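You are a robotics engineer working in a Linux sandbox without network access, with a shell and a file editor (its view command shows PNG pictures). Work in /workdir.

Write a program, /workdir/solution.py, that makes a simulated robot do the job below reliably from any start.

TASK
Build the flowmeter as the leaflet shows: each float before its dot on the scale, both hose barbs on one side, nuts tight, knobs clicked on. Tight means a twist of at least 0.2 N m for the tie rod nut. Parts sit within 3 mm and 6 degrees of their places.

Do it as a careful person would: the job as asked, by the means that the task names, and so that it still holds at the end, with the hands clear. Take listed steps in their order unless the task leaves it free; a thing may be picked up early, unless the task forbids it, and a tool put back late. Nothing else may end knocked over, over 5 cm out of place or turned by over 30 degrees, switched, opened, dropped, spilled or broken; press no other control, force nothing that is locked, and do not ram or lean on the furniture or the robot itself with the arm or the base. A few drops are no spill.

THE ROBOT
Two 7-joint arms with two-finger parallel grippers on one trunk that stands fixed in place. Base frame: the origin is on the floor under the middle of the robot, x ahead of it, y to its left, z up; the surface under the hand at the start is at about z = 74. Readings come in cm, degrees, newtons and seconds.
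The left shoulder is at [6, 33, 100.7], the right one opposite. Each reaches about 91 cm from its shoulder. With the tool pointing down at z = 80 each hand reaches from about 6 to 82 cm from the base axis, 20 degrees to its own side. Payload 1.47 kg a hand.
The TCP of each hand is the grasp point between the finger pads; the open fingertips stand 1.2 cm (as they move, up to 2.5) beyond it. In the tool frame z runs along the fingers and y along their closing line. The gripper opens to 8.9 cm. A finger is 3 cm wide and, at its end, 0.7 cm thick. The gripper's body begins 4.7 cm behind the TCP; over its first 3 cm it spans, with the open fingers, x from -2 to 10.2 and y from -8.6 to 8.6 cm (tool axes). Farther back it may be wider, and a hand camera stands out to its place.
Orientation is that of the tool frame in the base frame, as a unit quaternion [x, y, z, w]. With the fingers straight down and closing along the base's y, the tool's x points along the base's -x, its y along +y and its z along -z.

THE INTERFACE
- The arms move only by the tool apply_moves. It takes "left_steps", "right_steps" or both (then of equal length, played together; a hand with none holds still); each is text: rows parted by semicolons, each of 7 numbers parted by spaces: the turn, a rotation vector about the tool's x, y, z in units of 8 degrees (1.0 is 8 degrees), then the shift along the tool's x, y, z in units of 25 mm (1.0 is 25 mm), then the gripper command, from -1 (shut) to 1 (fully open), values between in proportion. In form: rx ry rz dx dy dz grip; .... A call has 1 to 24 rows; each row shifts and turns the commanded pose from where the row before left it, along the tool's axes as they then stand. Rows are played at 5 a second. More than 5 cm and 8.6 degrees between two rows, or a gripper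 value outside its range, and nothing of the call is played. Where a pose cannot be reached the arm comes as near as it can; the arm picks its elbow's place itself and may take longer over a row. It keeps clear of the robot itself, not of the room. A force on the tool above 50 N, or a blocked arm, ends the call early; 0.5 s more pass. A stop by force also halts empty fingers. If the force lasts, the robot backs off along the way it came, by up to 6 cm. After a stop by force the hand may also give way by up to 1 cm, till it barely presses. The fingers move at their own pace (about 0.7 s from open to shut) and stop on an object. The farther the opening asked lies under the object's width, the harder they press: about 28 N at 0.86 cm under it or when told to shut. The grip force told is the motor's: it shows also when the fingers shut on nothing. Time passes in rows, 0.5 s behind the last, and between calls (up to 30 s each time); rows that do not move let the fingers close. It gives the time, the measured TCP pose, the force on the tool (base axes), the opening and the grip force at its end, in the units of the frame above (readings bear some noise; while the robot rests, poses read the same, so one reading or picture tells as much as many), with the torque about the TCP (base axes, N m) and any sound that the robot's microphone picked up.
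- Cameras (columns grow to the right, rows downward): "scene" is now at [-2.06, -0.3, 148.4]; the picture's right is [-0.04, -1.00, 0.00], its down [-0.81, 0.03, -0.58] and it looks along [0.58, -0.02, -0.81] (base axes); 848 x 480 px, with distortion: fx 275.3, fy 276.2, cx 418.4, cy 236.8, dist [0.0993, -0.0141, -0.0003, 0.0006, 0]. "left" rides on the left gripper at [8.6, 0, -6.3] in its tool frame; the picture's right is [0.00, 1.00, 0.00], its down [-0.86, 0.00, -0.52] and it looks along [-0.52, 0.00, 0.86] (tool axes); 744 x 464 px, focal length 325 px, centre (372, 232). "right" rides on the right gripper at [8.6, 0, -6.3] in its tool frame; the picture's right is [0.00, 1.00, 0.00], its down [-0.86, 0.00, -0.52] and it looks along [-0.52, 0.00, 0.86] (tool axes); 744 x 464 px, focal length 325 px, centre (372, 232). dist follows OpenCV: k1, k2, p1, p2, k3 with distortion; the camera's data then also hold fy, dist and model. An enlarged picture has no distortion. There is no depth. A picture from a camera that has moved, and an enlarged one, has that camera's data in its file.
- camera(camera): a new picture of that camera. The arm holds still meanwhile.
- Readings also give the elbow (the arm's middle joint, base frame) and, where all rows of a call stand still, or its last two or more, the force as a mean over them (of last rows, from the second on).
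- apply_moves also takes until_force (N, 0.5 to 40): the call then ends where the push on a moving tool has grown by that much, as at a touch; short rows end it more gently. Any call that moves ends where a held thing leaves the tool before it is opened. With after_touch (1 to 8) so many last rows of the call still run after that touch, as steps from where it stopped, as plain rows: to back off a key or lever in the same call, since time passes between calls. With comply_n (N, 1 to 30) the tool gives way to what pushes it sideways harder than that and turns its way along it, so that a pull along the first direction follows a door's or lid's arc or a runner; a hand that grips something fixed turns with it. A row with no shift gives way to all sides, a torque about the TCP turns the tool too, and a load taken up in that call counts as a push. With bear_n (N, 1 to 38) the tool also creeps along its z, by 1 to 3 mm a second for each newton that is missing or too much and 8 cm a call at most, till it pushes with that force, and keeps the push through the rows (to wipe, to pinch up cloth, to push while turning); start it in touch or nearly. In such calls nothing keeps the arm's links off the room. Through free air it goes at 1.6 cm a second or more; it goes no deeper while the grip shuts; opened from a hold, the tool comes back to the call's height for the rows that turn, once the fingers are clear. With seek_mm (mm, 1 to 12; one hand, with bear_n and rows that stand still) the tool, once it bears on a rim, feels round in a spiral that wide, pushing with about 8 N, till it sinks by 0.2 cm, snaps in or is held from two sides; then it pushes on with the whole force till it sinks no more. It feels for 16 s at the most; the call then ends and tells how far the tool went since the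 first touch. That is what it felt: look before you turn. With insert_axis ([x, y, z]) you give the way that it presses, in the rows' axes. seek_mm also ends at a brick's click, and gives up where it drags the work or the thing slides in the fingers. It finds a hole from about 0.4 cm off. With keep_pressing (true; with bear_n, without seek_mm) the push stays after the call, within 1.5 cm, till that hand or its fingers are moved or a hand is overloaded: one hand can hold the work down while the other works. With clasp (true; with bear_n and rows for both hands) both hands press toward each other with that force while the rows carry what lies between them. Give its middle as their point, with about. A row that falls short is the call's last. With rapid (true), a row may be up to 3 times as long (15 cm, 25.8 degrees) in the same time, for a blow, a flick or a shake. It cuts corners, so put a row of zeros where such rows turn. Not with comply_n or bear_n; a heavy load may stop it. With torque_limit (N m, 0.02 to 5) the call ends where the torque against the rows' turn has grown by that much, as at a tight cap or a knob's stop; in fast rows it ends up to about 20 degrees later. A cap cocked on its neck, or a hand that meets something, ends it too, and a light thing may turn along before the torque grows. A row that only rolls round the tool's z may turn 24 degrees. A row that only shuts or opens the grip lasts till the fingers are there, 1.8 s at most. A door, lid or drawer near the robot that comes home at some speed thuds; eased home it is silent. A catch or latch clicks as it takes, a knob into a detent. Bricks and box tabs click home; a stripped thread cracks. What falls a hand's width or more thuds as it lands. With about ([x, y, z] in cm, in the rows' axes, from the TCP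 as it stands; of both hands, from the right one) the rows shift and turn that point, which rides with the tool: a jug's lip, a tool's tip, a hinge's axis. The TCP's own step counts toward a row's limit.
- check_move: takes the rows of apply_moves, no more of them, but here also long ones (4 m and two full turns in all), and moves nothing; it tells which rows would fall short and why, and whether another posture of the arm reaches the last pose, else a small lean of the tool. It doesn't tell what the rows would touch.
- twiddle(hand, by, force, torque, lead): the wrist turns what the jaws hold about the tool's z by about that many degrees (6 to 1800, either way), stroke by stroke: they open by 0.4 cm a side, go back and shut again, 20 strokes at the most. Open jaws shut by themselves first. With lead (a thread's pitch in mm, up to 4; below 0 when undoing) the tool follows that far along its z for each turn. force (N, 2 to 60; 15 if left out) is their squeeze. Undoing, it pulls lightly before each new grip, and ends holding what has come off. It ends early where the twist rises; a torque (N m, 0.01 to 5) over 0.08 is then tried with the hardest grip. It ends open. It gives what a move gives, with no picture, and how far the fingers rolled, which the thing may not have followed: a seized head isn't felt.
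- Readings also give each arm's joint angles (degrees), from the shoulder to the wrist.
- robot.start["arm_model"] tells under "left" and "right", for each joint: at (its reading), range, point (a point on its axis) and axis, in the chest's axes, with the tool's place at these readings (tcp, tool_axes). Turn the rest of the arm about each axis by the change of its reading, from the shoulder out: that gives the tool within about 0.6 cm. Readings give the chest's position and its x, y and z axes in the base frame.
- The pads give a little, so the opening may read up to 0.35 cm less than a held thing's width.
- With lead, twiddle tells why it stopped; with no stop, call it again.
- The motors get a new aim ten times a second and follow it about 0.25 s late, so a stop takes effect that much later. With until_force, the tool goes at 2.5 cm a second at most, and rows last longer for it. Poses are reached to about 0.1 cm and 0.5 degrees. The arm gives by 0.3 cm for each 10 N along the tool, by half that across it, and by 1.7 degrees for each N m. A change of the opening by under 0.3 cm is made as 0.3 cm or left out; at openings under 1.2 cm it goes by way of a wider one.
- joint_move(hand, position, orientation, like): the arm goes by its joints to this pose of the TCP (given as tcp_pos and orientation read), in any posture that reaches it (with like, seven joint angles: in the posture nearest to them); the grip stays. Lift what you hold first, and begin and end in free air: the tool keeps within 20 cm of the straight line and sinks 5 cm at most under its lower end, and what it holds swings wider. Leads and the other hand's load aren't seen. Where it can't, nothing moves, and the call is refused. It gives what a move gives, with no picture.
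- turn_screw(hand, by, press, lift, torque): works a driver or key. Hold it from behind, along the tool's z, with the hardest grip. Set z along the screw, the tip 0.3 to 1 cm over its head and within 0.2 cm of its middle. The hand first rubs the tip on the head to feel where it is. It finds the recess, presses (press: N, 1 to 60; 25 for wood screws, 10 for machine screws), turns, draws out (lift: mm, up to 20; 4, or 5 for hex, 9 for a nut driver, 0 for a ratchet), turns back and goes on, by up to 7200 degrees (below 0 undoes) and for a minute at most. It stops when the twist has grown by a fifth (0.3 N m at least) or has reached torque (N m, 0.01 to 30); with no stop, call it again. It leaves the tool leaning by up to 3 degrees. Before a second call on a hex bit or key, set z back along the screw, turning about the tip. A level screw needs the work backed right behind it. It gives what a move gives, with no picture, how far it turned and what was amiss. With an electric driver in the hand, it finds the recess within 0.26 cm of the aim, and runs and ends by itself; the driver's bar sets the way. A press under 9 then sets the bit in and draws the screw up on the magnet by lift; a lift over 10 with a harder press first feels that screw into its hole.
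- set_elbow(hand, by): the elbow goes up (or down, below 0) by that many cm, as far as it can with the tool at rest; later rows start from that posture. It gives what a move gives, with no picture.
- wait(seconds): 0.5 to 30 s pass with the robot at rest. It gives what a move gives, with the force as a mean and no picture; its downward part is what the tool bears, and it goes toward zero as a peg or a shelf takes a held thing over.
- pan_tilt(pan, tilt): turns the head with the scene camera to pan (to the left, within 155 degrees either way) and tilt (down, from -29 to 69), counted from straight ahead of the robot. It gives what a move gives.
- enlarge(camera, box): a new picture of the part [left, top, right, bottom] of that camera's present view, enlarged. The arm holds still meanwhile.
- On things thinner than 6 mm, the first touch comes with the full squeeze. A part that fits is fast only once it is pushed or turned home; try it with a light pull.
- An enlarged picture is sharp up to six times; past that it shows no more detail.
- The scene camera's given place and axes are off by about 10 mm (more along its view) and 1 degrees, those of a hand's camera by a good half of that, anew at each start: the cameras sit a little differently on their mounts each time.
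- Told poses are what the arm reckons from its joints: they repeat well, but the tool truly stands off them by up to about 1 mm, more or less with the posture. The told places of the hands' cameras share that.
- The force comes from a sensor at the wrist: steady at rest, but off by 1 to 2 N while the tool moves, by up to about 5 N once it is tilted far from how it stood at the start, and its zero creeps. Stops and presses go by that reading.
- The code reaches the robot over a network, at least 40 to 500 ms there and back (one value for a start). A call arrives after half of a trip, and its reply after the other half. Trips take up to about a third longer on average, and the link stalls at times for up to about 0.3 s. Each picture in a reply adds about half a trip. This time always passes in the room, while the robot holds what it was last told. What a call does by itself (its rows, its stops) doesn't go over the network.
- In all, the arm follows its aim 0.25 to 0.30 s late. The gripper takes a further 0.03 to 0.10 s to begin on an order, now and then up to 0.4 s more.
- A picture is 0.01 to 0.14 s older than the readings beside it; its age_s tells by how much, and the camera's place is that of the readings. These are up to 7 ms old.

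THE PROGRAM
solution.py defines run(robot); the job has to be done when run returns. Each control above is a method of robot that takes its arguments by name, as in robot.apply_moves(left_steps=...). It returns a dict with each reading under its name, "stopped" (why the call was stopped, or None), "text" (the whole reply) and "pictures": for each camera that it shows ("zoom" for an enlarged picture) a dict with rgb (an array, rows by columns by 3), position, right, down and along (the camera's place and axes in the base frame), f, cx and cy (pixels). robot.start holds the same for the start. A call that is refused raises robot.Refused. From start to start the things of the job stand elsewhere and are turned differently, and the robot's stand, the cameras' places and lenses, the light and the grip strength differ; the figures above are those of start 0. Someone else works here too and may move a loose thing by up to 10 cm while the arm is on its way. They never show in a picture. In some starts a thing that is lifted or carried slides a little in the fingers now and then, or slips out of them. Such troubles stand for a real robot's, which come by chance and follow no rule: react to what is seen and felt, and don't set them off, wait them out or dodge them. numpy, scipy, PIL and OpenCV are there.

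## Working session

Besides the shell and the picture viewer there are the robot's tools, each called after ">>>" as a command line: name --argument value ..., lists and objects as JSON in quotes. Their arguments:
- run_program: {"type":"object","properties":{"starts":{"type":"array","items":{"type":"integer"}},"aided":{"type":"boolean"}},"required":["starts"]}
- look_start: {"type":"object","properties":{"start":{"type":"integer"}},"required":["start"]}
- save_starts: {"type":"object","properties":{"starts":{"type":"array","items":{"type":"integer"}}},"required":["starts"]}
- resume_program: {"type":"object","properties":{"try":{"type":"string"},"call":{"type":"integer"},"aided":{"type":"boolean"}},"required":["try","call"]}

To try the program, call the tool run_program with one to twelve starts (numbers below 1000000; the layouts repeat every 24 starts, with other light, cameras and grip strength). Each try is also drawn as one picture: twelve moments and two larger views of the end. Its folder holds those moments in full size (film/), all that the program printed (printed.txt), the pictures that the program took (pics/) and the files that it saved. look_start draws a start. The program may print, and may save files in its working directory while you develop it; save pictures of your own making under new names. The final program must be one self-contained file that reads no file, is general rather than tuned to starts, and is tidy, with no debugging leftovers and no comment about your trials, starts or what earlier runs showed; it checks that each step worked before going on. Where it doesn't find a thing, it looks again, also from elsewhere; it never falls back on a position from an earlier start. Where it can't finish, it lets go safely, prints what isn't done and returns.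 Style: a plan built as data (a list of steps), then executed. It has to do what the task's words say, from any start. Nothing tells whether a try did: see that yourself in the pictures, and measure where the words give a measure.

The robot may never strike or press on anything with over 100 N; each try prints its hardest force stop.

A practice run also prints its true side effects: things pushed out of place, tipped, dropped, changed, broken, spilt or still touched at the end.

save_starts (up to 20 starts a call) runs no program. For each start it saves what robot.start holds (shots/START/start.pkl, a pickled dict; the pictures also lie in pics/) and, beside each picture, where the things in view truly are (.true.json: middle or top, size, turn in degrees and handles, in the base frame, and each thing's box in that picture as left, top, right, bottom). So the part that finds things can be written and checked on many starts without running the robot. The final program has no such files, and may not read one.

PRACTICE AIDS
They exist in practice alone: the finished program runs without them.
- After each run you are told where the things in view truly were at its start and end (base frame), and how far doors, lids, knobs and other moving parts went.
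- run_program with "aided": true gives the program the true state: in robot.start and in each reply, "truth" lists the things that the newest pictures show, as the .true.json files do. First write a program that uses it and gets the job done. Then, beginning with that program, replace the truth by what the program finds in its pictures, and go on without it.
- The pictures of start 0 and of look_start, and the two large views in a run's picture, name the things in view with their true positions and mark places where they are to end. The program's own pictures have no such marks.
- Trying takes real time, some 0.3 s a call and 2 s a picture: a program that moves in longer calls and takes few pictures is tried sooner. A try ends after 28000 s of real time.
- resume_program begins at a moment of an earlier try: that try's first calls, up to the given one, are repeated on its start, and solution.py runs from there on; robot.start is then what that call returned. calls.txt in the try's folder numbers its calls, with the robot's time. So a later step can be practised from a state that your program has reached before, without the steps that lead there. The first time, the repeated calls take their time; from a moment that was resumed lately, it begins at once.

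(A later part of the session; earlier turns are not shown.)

>>> run_program --starts '[1,2,3,4,7,10,15,16,17,18,21,23]'

```text
start 1: the program ran to its end; ended at 2 s after 3 calls; force stops 0; side effects: none; picture: runs/004_start1/film.png
truly, at the start (base frame, cm): flowmeter base middle [52.0, -4.1, 82.2], turned 120.0 degrees; seal cup middle [29.8, -0.3, 75.1], turned 110.0 degrees; flow tube middle [47.7, 30.5, 80.7], turned -88.0 degrees; blue float middle [30.7, 5.2, 75.1], turned 44.0 degrees; float stop middle [54.3, 38.5, 74.9], turned -81.0 degrees; seal cup middle [33.5, -19.3, 75.1], turned -90.0 degrees; flow tube middle [48.0, 24.0, 80.7], turned -88.0 degrees; red float middle [63.6, 11.3, 75.1], turned 13.0 degrees; float stop middle [63.7, 34.7, 74.9], turned -66.0 degrees; seal cup middle [43.8, -49.6, 75.1], turned -35.0 degrees; flow tube middle [48.2, 17.5, 80.7], turned -88.0 degrees; gold float middle [41.2, 12.0, 75.1], turned 167.0 degrees; float stop middle [31.0, -6.8, 74.9], turned -148.0 degrees; scale plate middle [52.0, -26.7, 79.9], turned -78.0 degrees; tube guard middle [46.5, -27.9, 79.9], turned -78.0 degrees; valve block middle [37.4, -2.5, 75.9], turned 83.0 degrees
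truly, at the end (base frame, cm): flowmeter base middle [52.0, -4.1, 82.2], turned 120.0 degrees; seal cup middle [29.8, -0.3, 75.1], turned 110.0 degrees; flow tube middle [47.7, 30.5, 80.7], turned -88.0 degrees; blue float middle [30.7, 5.2, 75.1], turned 44.0 degrees; float stop middle [54.3, 38.5, 74.9], turned -81.0 degrees; seal cup middle [33.5, -19.3, 75.1], turned -90.0 degrees; flow tube middle [48.0, 24.0, 80.7], turned -88.0 degrees; red float middle [63.6, 11.3, 75.1], turned 13.0 degrees; float stop middle [63.7, 34.7, 74.9], turned -66.0 degrees; seal cup middle [43.8, -49.6, 75.1], turned -35.0 degrees; flow tube middle [48.2, 17.5, 80.7], turned -88.0 degrees; gold float middle [41.2, 12.0, 75.1], turned 167.0 degrees; float stop middle [31.0, -6.8, 74.9], turned -148.0 degrees; scale plate middle [52.0, -26.7, 79.9], turned -78.0 degrees; tube guard middle [46.5, -27.9, 79.9], turned -78.0 degrees; valve block middle [37.4, -2.5, 75.9], turned 83.0 degrees

start 2: the program ran to its end; ended at 2 s after 3 calls; force stops 0; side effects: none; picture: runs/004_start2/film.png
truly, at the start (base frame, cm): flowmeter base middle [61.3, 1.3, 82.2], turned -4.0 degrees; seal cup middle [51.0, 10.7, 75.1], turned -175.0 degrees; flow tube middle [54.4, 43.9, 80.7], turned -91.0 degrees; blue float middle [33.8, 34.4, 75.1], turned -45.0 degrees; float stop middle [61.6, 18.9, 74.9], turned -86.0 degrees; seal cup middle [70.6, -13.4, 75.1], turned -168.0 degrees; flow tube middle [54.2, 37.4, 80.7], turned -91.0 degrees; red float middle [61.0, 49.2, 75.1], turned -52.0 degrees; float stop middle [63.1, 11.6, 74.9], turned 56.0 degrees; seal cup middle [39.0, -8.2, 75.1], turned 172.0 degrees; flow tube middle [54.0, 30.9, 80.7], turned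 -91.0 degrees; gold float middle [50.1, 23.7, 75.1], turned 149.0 degrees; float stop middle [59.9, 23.8, 74.9], turned 179.0 degrees; scale plate middle [64.8, -17.5, 79.9], turned -92.0 degrees; tube guard middle [59.2, -17.3, 79.9], turned -92.0 degrees; valve block middle [37.3, 14.4, 75.9], turned -96.0 degrees
truly, at the end (base frame, cm): flowmeter base middle [61.3, 1.3, 82.2], turned -4.0 degrees; seal cup middle [51.0, 10.7, 75.1], turned -175.0 degrees; flow tube middle [54.4, 43.9, 80.7], turned -91.0 degrees; blue float middle [33.8, 34.4, 75.1], turned -45.0 degrees; float stop middle [61.6, 18.9, 74.9], turned -86.0 degrees; seal cup middle [70.6, -13.4, 75.1], turned -168.0 degrees; flow tube middle [54.2, 37.4, 80.7], turned -91.0 degrees; red float middle [61.0, 49.2, 75.1], turned -52.0 degrees; float stop middle [63.1, 11.6, 74.9], turned 56.0 degrees; seal cup middle [39.0, -8.2, 75.1], turned 172.0 degrees; flow tube middle [54.0, 30.9, 80.7], turned -91.0 degrees; gold float middle [50.1, 23.7, 75.1], turned 149.0 degrees; float stop middle [59.9, 23.8, 74.9], turned 179.0 degrees; scale plate middle [64.8, -17.5, 79.9], turned -92.0 degrees; tube guard middle [59.2, -17.3, 79.9], turned -92.0 degrees; valve block middle [37.3, 14.4, 75.9], turned -96.0 degrees

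start 3: the program ran to its end; ended at 4 s after 3 calls; force stops 0; side effects: none; picture: runs/004_start3/film.png
truly, at the start (base frame, cm): flowmeter base middle [53.6, 1.3, 82.2], turned -90.0 degrees; seal cup middle [25.0, 11.7, 75.1], turned -153.0 degrees; flow tube middle [49.9, 38.9, 80.7], turned -81.0 degrees; blue float middle [36.0, 12.1, 75.1], turned 35.0 degrees; float stop middle [40.8, 3.0, 74.9], turned 118.0 degrees; seal cup middle [73.9, -17.9, 75.1], turned -105.0 degrees; flow tube middle [50.9, 32.4, 80.7], turned -81.0 degrees; red float middle [25.3, 17.9, 75.1], turned -150.0 degrees; float stop middle [44.7, 7.6, 74.9], turned -24.0 degrees; seal cup middle [40.4, -36.7, 75.1], turned -82.0 degrees; flow tube middle [51.9, 26.0, 80.7], turned -81.0 degrees; gold float middle [31.0, 10.4, 75.1], turned -89.0 degrees; float stop middle [30.8, 14.5, 74.9], turned -33.0 degrees; scale plate middle [55.8, -21.2, 79.9], turned -84.0 degrees; tube guard middle [50.2, -21.8, 79.9], turned -84.0 degrees; valve block middle [35.3, -5.1, 75.9], turned -178.0 degrees
truly, at the end (base frame, cm): flowmeter base middle [53.6, 1.3, 82.2], turned -90.0 degrees; seal cup middle [25.0, 11.7, 75.1], turned -153.0 degrees; flow tube middle [49.9, 38.9, 80.7], turned -81.0 degrees; blue float middle [36.0, 12.1, 75.1], turned 35.0 degrees; float stop middle [40.8, 3.0, 74.9], turned 118.0 degrees; seal cup middle [73.9, -17.9, 75.1], turned -105.0 degrees; flow tube middle [50.9, 32.4, 80.7], turned -81.0 degrees; red float middle [25.3, 17.9, 75.1], turned -150.0 degrees; float stop middle [44.7, 7.6, 74.9], turned -24.0 degrees; seal cup middle [40.4, -36.7, 75.1], turned -82.0 degrees; flow tube middle [51.9, 26.0, 80.7], turned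 -81.0 degrees; gold float middle [31.0, 10.4, 75.1], turned -89.0 degrees; float stop middle [30.8, 14.5, 74.9], turned -33.0 degrees; scale plate middle [55.8, -21.2, 79.9], turned -84.0 degrees; tube guard middle [50.2, -21.8, 79.9], turned -84.0 degrees; valve block middle [35.3, -5.1, 75.9], turned -178.0 degrees

start 4: the program ran to its end; ended at 2 s after 3 calls; force stops 0; side effects: none; picture: runs/004_start4/film.png
truly, at the start (base frame, cm): flowmeter base middle [67.8, 7.9, 82.2], turned -119.0 degrees; seal cup middle [79.0, -22.9, 75.1], turned 155.0 degrees; flow tube middle [62.1, 39.6, 80.7], turned -91.0 degrees; blue float middle [52.7, 16.1, 75.1], turned 87.0 degrees; float stop middle [74.7, 24.1, 74.9], turned -64.0 degrees; seal cup middle [47.1, -32.5, 75.1], turned 153.0 degrees; flow tube middle [61.9, 33.1, 80.7], turned -91.0 degrees; red float middle [53.0, 21.5, 75.1], turned -157.0 degrees; float stop middle [83.6, 22.0, 74.9], turned -168.0 degrees; seal cup middle [72.5, -39.4, 75.1], turned 87.0 degrees; flow tube middle [61.8, 26.6, 80.7], turned -91.0 degrees; gold float middle [46.3, 19.9, 75.1], turned 138.0 degrees; float stop middle [59.1, 52.6, 74.9], turned -125.0 degrees; scale plate middle [69.8, -14.1, 79.9], turned -56.0 degrees; tube guard middle [65.2, -17.2, 79.9], turned -56.0 degrees; valve block middle [48.0, 5.2, 75.9], turned -88.0 degrees
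truly, at the end (base frame, cm): flowmeter base middle [67.8, 7.9, 82.2], turned -119.0 degrees; seal cup middle [79.0, -22.9, 75.1], turned 155.0 degrees; flow tube middle [62.1, 39.6, 80.7], turned -91.0 degrees; blue float middle [52.7, 16.1, 75.1], turned 87.0 degrees; float stop middle [74.7, 24.1, 74.9], turned -64.0 degrees; seal cup middle [47.1, -32.5, 75.1], turned 153.0 degrees; flow tube middle [61.9, 33.1, 80.7], turned -91.0 degrees; red float middle [53.0, 21.5, 75.1], turned -157.0 degrees; float stop middle [83.6, 22.0, 74.9], turned -168.0 degrees; seal cup middle [72.5, -39.4, 75.1], turned 87.0 degrees; flow tube middle [61.8, 26.6, 80.7], turned -91.0 degrees; gold float middle [46.3, 19.9, 75.1], turned 138.0 degrees; float stop middle [59.1, 52.6, 74.9], turned -125.0 degrees; scale plate middle [69.8, -14.1, 79.9], turned -56.0 degrees; tube guard middle [65.2, -17.2, 79.9], turned -56.0 degrees; valve block middle [48.0, 5.2, 75.9], turned -88.0 degrees

start 7: the program ran to its end; ended at 2 s after 3 calls; force stops 0; side effects: none; picture: runs/004_start7/film.png
truly, at the start (base frame, cm): flowmeter base middle [70.1, 2.5, 82.2], turned -169.0 degrees; seal cup middle [54.9, -6.3, 75.1], turned 178.0 degrees; flow tube middle [63.5, 28.3, 80.7], turned -95.0 degrees; blue float middle [71.6, 36.0, 75.1], turned -44.0 degrees; float stop middle [76.4, 17.4, 74.9], turned -89.0 degrees; seal cup middle [73.8, -14.0, 75.1], turned -45.0 degrees; flow tube middle [62.9, 21.9, 80.7], turned -95.0 degrees; red float middle [70.0, 39.2, 75.1], turned 106.0 degrees; float stop middle [44.3, 37.3, 74.9], turned -51.0 degrees; seal cup middle [83.7, -31.4, 75.1], turned 0.0 degrees; flow tube middle [62.4, 15.4, 80.7],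 turned -95.0 degrees; gold float middle [72.5, 29.6, 75.1], turned 155.0 degrees; float stop middle [41.5, 24.4, 74.9], turned 57.0 degrees; scale plate middle [68.7, -26.9, 79.9], turned -93.0 degrees; tube guard middle [63.1, -26.7, 79.9], turned -93.0 degrees; valve block middle [46.8, -6.4, 75.9], turned -72.0 degrees
truly, at the end (base frame, cm): flowmeter base middle [70.1, 2.5, 82.2], turned -169.0 degrees; seal cup middle [54.9, -6.3, 75.1], turned 178.0 degrees; flow tube middle [63.5, 28.3, 80.7], turned -95.0 degrees; blue float middle [71.6, 36.0, 75.1], turned -44.0 degrees; float stop middle [76.4, 17.4, 74.9], turned -89.0 degrees; seal cup middle [73.8, -14.0, 75.1], turned -45.0 degrees; flow tube middle [62.9, 21.9, 80.7], turned -95.0 degrees; red float middle [70.0, 39.2, 75.1], turned 106.0 degrees; float stop middle [44.3, 37.3, 74.9], turned -51.0 degrees; seal cup middle [83.7, -31.4, 75.1], turned 0.0 degrees; flow tube middle [62.4, 15.4, 80.7], turned -95.0 degrees; gold float middle [72.5, 29.6, 75.1], turned 155.0 degrees; float stop middle [41.5, 24.4, 74.9], turned 57.0 degrees; scale plate middle [68.7, -26.9, 79.9], turned -93.0 degrees; tube guard middle [63.1, -26.7, 79.9], turned -93.0 degrees; valve block middle [46.8, -6.4, 75.9], turned -72.0 degrees

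start 10: the program ran to its end; ended at 2 s after 3 calls; force stops 0; side effects: none; picture: runs/004_start10/film.png
truly, at the start (base frame, cm): flowmeter base middle [57.3, -13.0, 82.2], turned 138.0 degrees; seal cup middle [53.5, -46.0, 75.1], turned 66.0 degrees; flow tube middle [66.1, 16.9, 80.7], turned -91.0 degrees; blue float middle [75.1, 22.7, 75.1], turned 127.0 degrees; float stop middle [45.7, 10.1, 74.9], turned 118.0 degrees; seal cup middle [73.2, -11.0, 75.1], turned 2.0 degrees; flow tube middle [66.0, 10.4, 80.7], turned -91.0 degrees; red float middle [47.5, 32.9, 75.1], turned -82.0 degrees; float stop middle [81.9, 22.1, 74.9], turned 149.0 degrees; seal cup middle [47.8, -56.7, 75.1], turned 74.0 degrees; flow tube middle [65.9, 3.9, 80.7], turned -91.0 degrees; gold float middle [52.0, 22.7, 75.1], turned -15.0 degrees; float stop middle [59.6, 28.9, 74.9], turned 149.0 degrees; scale plate middle [64.8, -33.2, 79.9], turned -87.0 degrees; tube guard middle [59.2, -33.6, 79.9], turned -87.0 degrees; valve block middle [73.0, 4.3, 75.9], turned -89.0 degrees
truly, at the end (base frame, cm): flowmeter base middle [57.3, -13.0, 82.2], turned 138.0 degrees; seal cup middle [53.5, -46.0, 75.1], turned 66.0 degrees; flow tube middle [66.1, 16.9, 80.7], turned -91.0 degrees; blue float middle [75.1, 22.7, 75.1], turned 127.0 degrees; float stop middle [45.7, 10.1, 74.9], turned 118.0 degrees; seal cup middle [73.2, -11.0, 75.1], turned 2.0 degrees; flow tube middle [66.0, 10.4, 80.7], turned -91.0 degrees; red float middle [47.5, 32.9, 75.1], turned -82.0 degrees; float stop middle [81.9, 22.1, 74.9], turned 149.0 degrees; seal cup middle [47.8, -56.7, 75.1], turned 74.0 degrees; flow tube middle [65.9, 3.9, 80.7], turned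 -91.0 degrees; gold float middle [52.0, 22.7, 75.1], turned -15.0 degrees; float stop middle [59.6, 28.9, 74.9], turned 149.0 degrees; scale plate middle [64.8, -33.2, 79.9], turned -87.0 degrees; tube guard middle [59.2, -33.6, 79.9], turned -87.0 degrees; valve block middle [73.0, 4.3, 75.9], turned -89.0 degrees

start 15: the program ran to its end; ended at 2 s after 3 calls; force stops 0; side effects: none; picture: runs/004_start15/film.png
truly, at the start (base frame, cm): flowmeter base middle [35.4, -3.1, 82.2], turned 166.0 degrees; seal cup middle [29.8, -33.6, 75.1], turned -131.0 degrees; flow tube middle [45.0, 24.0, 80.7], turned -90.0 degrees; blue float middle [26.1, 28.7, 75.1], turned 9.0 degrees; float stop middle [59.7, 18.6, 74.9], turned -34.0 degrees; seal cup middle [24.2, -45.6, 75.1], turned -123.0 degrees; flow tube middle [45.0, 17.5, 80.7], turned -90.0 degrees; red float middle [54.7, 9.0, 75.1], turned -136.0 degrees; float stop middle [53.5, 33.0, 74.9], turned -86.0 degrees; seal cup middle [47.5, -14.9, 75.1], turned -89.0 degrees; flow tube middle [45.0, 11.0, 80.7], turned -90.0 degrees; gold float middle [59.2, 24.0, 75.1], turned 4.0 degrees; float stop middle [24.2, 10.0, 74.9], turned -22.0 degrees; scale plate middle [53.7, -40.0, 79.9], turned -120.0 degrees; tube guard middle [48.9, -37.1, 79.9], turned -120.0 degrees; valve block middle [56.3, -11.5, 75.9], turned -106.0 degrees
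truly, at the end (base frame, cm): flowmeter base middle [35.4, -3.1, 82.2], turned 166.0 degrees; seal cup middle [29.8, -33.6, 75.1], turned -131.0 degrees; flow tube middle [45.0, 24.0, 80.7], turned -90.0 degrees; blue float middle [26.1, 28.7, 75.1], turned 9.0 degrees; float stop middle [59.7, 18.6, 74.9], turned -34.0 degrees; seal cup middle [24.2, -45.6, 75.1], turned -123.0 degrees; flow tube middle [45.0, 17.5, 80.7], turned -90.0 degrees; red float middle [54.7, 9.0, 75.1], turned -136.0 degrees; float stop middle [53.5, 33.0, 74.9], turned -86.0 degrees; seal cup middle [47.5, -14.9, 75.1], turned -89.0 degrees; flow tube middle [45.0, 11.0, 80.7], turned -90.0 degrees; gold float middle [59.2, 24.0, 75.1], turned 4.0 degrees; float stop middle [24.2, 10.0, 74.9], turned -22.0 degrees; scale plate middle [53.7, -40.0, 79.9], turned -120.0 degrees; tube guard middle [48.9, -37.1, 79.9], turned -120.0 degrees; valve block middle [56.3, -11.5, 75.9], turned -106.0 degrees

start 16: the program ran to its end; ended at 3 s after 3 calls; force stops 0; side effects: none; picture: runs/004_start16/film.png
truly, at the start (base frame, cm): flowmeter base middle [49.7, -42.0, 82.2], turned -127.0 degrees; seal cup middle [30.1, -79.0, 75.1], turned 90.0 degrees; flow tube middle [80.9, -18.6, 80.7], turned -135.0 degrees; blue float middle [35.6, -35.3, 75.1], turned -148.0 degrees; float stop middle [63.3, -6.2, 74.9], turned 167.0 degrees; seal cup middle [14.5, -62.6, 75.1], turned 47.0 degrees; flow tube middle [76.3, -23.2, 80.7], turned -135.0 degrees; red float middle [69.7, -41.3, 75.1], turned 53.0 degrees; float stop middle [65.1, -46.8, 74.9], turned -154.0 degrees; seal cup middle [51.4, -57.0, 75.1], turned -29.0 degrees; flow tube middle [71.7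, -27.8, 80.7], turned -135.0 degrees; gold float middle [49.2, -22.9, 75.1], turned 60.0 degrees; float stop middle [55.5, -60.0, 74.9], turned -71.0 degrees; scale plate middle [34.8, -60.5, 79.9], turned -115.0 degrees; tube guard middle [29.7, -58.1, 79.9], turned -115.0 degrees; valve block middle [43.2, -34.4, 75.9], turned -135.0 degrees
truly, at the end (base frame, cm): flowmeter base middle [49.7, -42.0, 82.2], turned -127.0 degrees; seal cup middle [30.1, -79.0, 75.1], turned 90.0 degrees; flow tube middle [80.9, -18.6, 80.7], turned -135.0 degrees; blue float middle [35.6, -35.3, 75.1], turned -148.0 degrees; float stop middle [63.3, -6.2, 74.9], turned 167.0 degrees; seal cup middle [14.5, -62.6, 75.1], turned 47.0 degrees; flow tube middle [76.3, -23.2, 80.7], turned -135.0 degrees; red float middle [69.7, -41.3, 75.1], turned 53.0 degrees; float stop middle [65.1, -46.8, 74.9], turned -154.0 degrees; seal cup middle [51.4, -57.0, 75.1], turned -29.0 degrees; flow tube middle [71.7, -27.8, 80.7], turned -135.0 degrees; gold float middle [49.2, -22.9, 75.1], turned 60.0 degrees; float stop middle [55.5, -60.0, 74.9], turned -71.0 degrees; scale plate middle [34.8, -60.5, 79.9], turned -115.0 degrees; tube guard middle [29.7, -58.1, 79.9], turned -115.0 degrees; valve block middle [43.2, -34.4, 75.9], turned -135.0 degrees

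start 17: the program ran to its end; ended at 2 s after 3 calls; force stops 0; side effects: none; picture: runs/004_start17/film.png
truly, at the start (base frame, cm): flowmeter base middle [46.6, -7.8, 82.2], turned -90.0 degrees; seal cup middle [34.3, -30.9, 75.1], turned 90.0 degrees; flow tube middle [46.8, 25.4, 80.7], turned -92.0 degrees; blue float middle [42.3, 5.6, 75.1], turned -96.0 degrees; float stop middle [56.8, 32.3, 74.9], turned -76.0 degrees; seal cup middle [61.2, -14.4, 75.1], turned -47.0 degrees; flow tube middle [46.6, 18.9, 80.7], turned -92.0 degrees; red float middle [37.4, 6.9, 75.1], turned -88.0 degrees; float stop middle [27.8, 33.5, 74.9], turned 137.0 degrees; seal cup middle [46.1, -24.3, 75.1], turned -43.0 degrees; flow tube middle [46.3, 12.4, 80.7], turned -92.0 degrees; gold float middle [34.7, 41.0, 75.1], turned 11.0 degrees; float stop middle [59.6, -3.0, 74.9], turned 68.0 degrees; scale plate middle [61.7, -26.0, 79.9], turned -100.0 degrees; tube guard middle [56.2, -25.1, 79.9], turned -100.0 degrees; valve block middle [34.7, -12.4, 75.9], turned 95.0 degrees
truly, at the end (base frame, cm): flowmeter base middle [46.6, -7.8, 82.2], turned -90.0 degrees; seal cup middle [34.3, -30.9, 75.1], turned 90.0 degrees; flow tube middle [46.8, 25.4, 80.7], turned -92.0 degrees; blue float middle [42.3, 5.6, 75.1], turned -96.0 degrees; float stop middle [56.8, 32.3, 74.9], turned -76.0 degrees; seal cup middle [61.2, -14.4, 75.1], turned -47.0 degrees; flow tube middle [46.6, 18.9, 80.7], turned -92.0 degrees; red float middle [37.4, 6.9, 75.1], turned -88.0 degrees; float stop middle [27.8, 33.5, 74.9], turned 137.0 degrees; seal cup middle [46.1, -24.3, 75.1], turned -43.0 degrees; flow tube middle [46.3, 12.4, 80.7], turned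 -92.0 degrees; gold float middle [34.7, 41.0, 75.1], turned 11.0 degrees; float stop middle [59.6, -3.0, 74.9], turned 68.0 degrees; scale plate middle [61.7, -26.0, 79.9], turned -100.0 degrees; tube guard middle [56.2, -25.1, 79.9], turned -100.0 degrees; valve block middle [34.7, -12.4, 75.9], turned 95.0 degrees

start 18: the program ran to its end; ended at 2 s after 3 calls; force stops 0; side effects: none; picture: runs/004_start18/film.png
truly, at the start (base frame, cm): flowmeter base middle [61.6, -4.8, 82.2], turned 79.0 degrees; seal cup middle [55.3, 12.5, 75.1], turned 12.0 degrees; flow tube middle [70.0, 39.0, 80.7], turned -90.0 degrees; blue float middle [85.1, 34.4, 75.1], turned -124.0 degrees; float stop middle [64.4, 17.9, 74.9], turned -109.0 degrees; seal cup middle [63.0, -40.0, 75.1], turned 105.0 degrees; flow tube middle [70.0, 32.5, 80.7], turned -90.0 degrees; red float middle [50.6, 24.5, 75.1], turned 158.0 degrees; float stop middle [63.6, 12.2, 74.9], turned -4.0 degrees; seal cup middle [66.1, -28.0, 75.1], turned 2.0 degrees; flow tube middle [70.0, 26.0, 80.7], turned -90.0 degrees; gold float middle [59.8, 11.4, 75.1], turned -175.0 degrees; float stop middle [71.4, 6.4, 74.9], turned 63.0 degrees; scale plate middle [77.9, -21.3, 79.9], turned -98.0 degrees; tube guard middle [72.4, -20.5, 79.9], turned -98.0 degrees; valve block middle [79.2, 18.3, 75.9], turned 105.0 degrees
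truly, at the end (base frame, cm): flowmeter base middle [61.6, -4.8, 82.2], turned 79.0 degrees; seal cup middle [55.3, 12.5, 75.1], turned 12.0 degrees; flow tube middle [70.0, 39.0, 80.7], turned -90.0 degrees; blue float middle [85.1, 34.4, 75.1], turned -124.0 degrees; float stop middle [64.4, 17.9, 74.9], turned -109.0 degrees; seal cup middle [63.0, -40.0, 75.1], turned 105.0 degrees; flow tube middle [70.0, 32.5, 80.7], turned -90.0 degrees; red float middle [50.6, 24.5, 75.1], turned 158.0 degrees; float stop middle [63.6, 12.2, 74.9], turned -4.0 degrees; seal cup middle [66.1, -28.0, 75.1], turned 2.0 degrees; flow tube middle [70.0, 26.0, 80.7], turned -90.0 degrees; gold float middle [59.8, 11.4, 75.1], turned -175.0 degrees; float stop middle [71.4, 6.4, 74.9], turned 63.0 degrees; scale plate middle [77.9, -21.3, 79.9], turned -98.0 degrees; tube guard middle [72.4, -20.5, 79.9], turned -98.0 degrees; valve block middle [79.2, 18.3, 75.9], turned 105.0 degrees

start 21: the program ran to its end; ended at 2 s after 3 calls; force stops 0; side effects: none; picture: runs/004_start21/film.png
truly, at the start (base frame, cm): flowmeter base middle [80.3, -5.9, 82.2], turned -79.0 degrees; seal cup middle [57.6, -21.0, 75.1], turned -138.0 degrees; flow tube middle [74.1, 28.6, 80.7], turned -90.0 degrees; blue float middle [57.1, 35.1, 75.1], turned 32.0 degrees; float stop middle [54.6, 18.1, 74.9], turned 157.0 degrees; seal cup middle [59.1, -7.7, 75.1], turned 125.0 degrees; flow tube middle [74.1, 22.1, 80.7], turned -90.0 degrees; red float middle [76.3, 36.5, 75.1], turned -126.0 degrees; float stop middle [57.2, -13.1, 74.9], turned -146.0 degrees; seal cup middle [68.2, -44.7, 75.1], turned 35.0 degrees; flow tube middle [74.1, 15.6, 80.7],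 turned -90.0 degrees; gold float middle [80.7, 29.3, 75.1], turned 42.0 degrees; float stop middle [65.6, 34.7, 74.9], turned -22.0 degrees; scale plate middle [79.5, -29.7, 79.9], turned -98.0 degrees; tube guard middle [74.0, -28.9, 79.9], turned -98.0 degrees; valve block middle [60.8, 4.6, 75.9], turned 23.0 degrees
truly, at the end (base frame, cm): flowmeter base middle [80.3, -5.9, 82.2], turned -79.0 degrees; seal cup middle [57.6, -21.0, 75.1], turned -138.0 degrees; flow tube middle [74.1, 28.6, 80.7], turned -90.0 degrees; blue float middle [57.1, 35.1, 75.1], turned 32.0 degrees; float stop middle [54.6, 18.1, 74.9], turned 157.0 degrees; seal cup middle [59.1, -7.7, 75.1], turned 125.0 degrees; flow tube middle [74.1, 22.1, 80.7], turned -90.0 degrees; red float middle [76.3, 36.5, 75.1], turned -126.0 degrees; float stop middle [57.2, -13.1, 74.9], turned -146.0 degrees; seal cup middle [68.2, -44.7, 75.1], turned 35.0 degrees; flow tube middle [74.1, 15.6, 80.7], turned -90.0 degrees; gold float middle [80.7, 29.3, 75.1], turned 42.0 degrees; float stop middle [65.6, 34.7, 74.9], turned -22.0 degrees; scale plate middle [79.5, -29.7, 79.9], turned -98.0 degrees; tube guard middle [74.0, -28.9, 79.9], turned -98.0 degrees; valve block middle [60.8, 4.6, 75.9], turned 23.0 degrees

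start 23: the program ran to its end; ended at 2 s after 3 calls; force stops 0; side effects: none; picture: runs/004_start23/film.png
truly, at the start (base frame, cm): flowmeter base middle [53.5, -17.0, 82.2], turned -1.0 degrees; seal cup middle [61.2, 1.8, 75.1], turned 176.0 degrees; flow tube middle [50.0, 29.0, 80.7], turned -90.0 degrees; blue float middle [65.6, 23.0, 75.1], turned -112.0 degrees; float stop middle [29.9, 23.7, 74.9], turned 40.0 degrees; seal cup middle [41.7, -51.4, 75.1], turned 84.0 degrees; flow tube middle [50.0, 22.5, 80.7], turned -90.0 degrees; red float middle [36.5, 34.9, 75.1], turned -30.0 degrees; float stop middle [43.8, 2.0, 74.9], turned 35.0 degrees; seal cup middle [35.5, -15.4, 75.1], turned 70.0 degrees; flow tube middle [50.0, 16.0, 80.7], turned -90.0 degrees; gold float middle [29.6, 28.4, 75.1], turned -156.0 degrees; float stop middle [60.8, 22.1, 74.9], turned 42.0 degrees; scale plate middle [53.2, -30.4, 79.9], turned -70.0 degrees; tube guard middle [47.9, -32.4, 79.9], turned -70.0 degrees; valve block middle [55.1, -5.2, 75.9], turned 179.0 degrees
truly, at the end (base frame, cm): flowmeter base middle [53.5, -17.0, 82.2], turned -1.0 degrees; seal cup middle [61.2, 1.8, 75.1], turned 176.0 degrees; flow tube middle [50.0, 29.0, 80.7], turned -90.0 degrees; blue float middle [65.6, 23.0, 75.1], turned -112.0 degrees; float stop middle [29.9, 23.7, 74.9], turned 40.0 degrees; seal cup middle [41.7, -51.4, 75.1], turned 84.0 degrees; flow tube middle [50.0, 22.5, 80.7], turned -90.0 degrees; red float middle [36.5, 34.9, 75.1], turned -30.0 degrees; float stop middle [43.8, 2.0, 74.9], turned 35.0 degrees; seal cup middle [35.5, -15.4, 75.1], turned 70.0 degrees; flow tube middle [50.0, 16.0, 80.7], turned -90.0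 degrees; gold float middle [29.6, 28.4, 75.1], turned -156.0 degrees; float stop middle [60.8, 22.1, 74.9], turned 42.0 degrees; scale plate middle [53.2, -30.4, 79.9], turned -70.0 degrees; tube guard middle [47.9, -32.4, 79.9], turned -70.0 degrees; valve block middle [55.1, -5.2, 75.9], turned 179.0 degrees
```

```bash
cd /workdir; mkdir -p tmp; cat > mont.py <<'E'
import sys
from PIL import Image, ImageDraw
def mont(files,out,cols=2,w=None,labels=None):
    ims=[Image.open(f).convert('RGB') if isinstance(f,str) else Image.fromarray(f) for f in files]
    if w: ims=[i.resize((w,int(i.height*w/i.width)),Image.LANCZOS) for i in ims]
    W=max(i.width for i in ims);H=max(i.height for i in ims)
    rows=(len(ims)+cols-1)//cols
    M=Image.new('RGB',(W*cols,H*rows))
    d=ImageDraw.Draw(M)
    for k,i in enumerate(ims):
        M.paste(i,((k%cols)*W,(k//cols)*H))
        lab=labels[k] if labels else (files[k][-32:] if isinstance(files[k],str) else str(k))
        d.text(((k%cols)*W+3,(k//cols)*H+3),lab,fill=(255,0,255))
    M.save(out)
if __name__=='__main__':
    mont(sys.argv[4:],sys.argv[1],int(sys.argv[2]),int(sys.argv[3]) or None)
E
python3 mont.py tmp/a.png 2 0 runs/004_start{1,2,3,4,7,10}/pics/003_zoom.png; python3 mont.py tmp/b.png 2 0 runs/004_start{15,16,17,18,21,23}/pics/003_zoom.png;  python3 mont.py tmp/c.png 2 0 runs/004_start{1,2,3,17}/pics/002_zoom.png
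```

```text
(no output)
```

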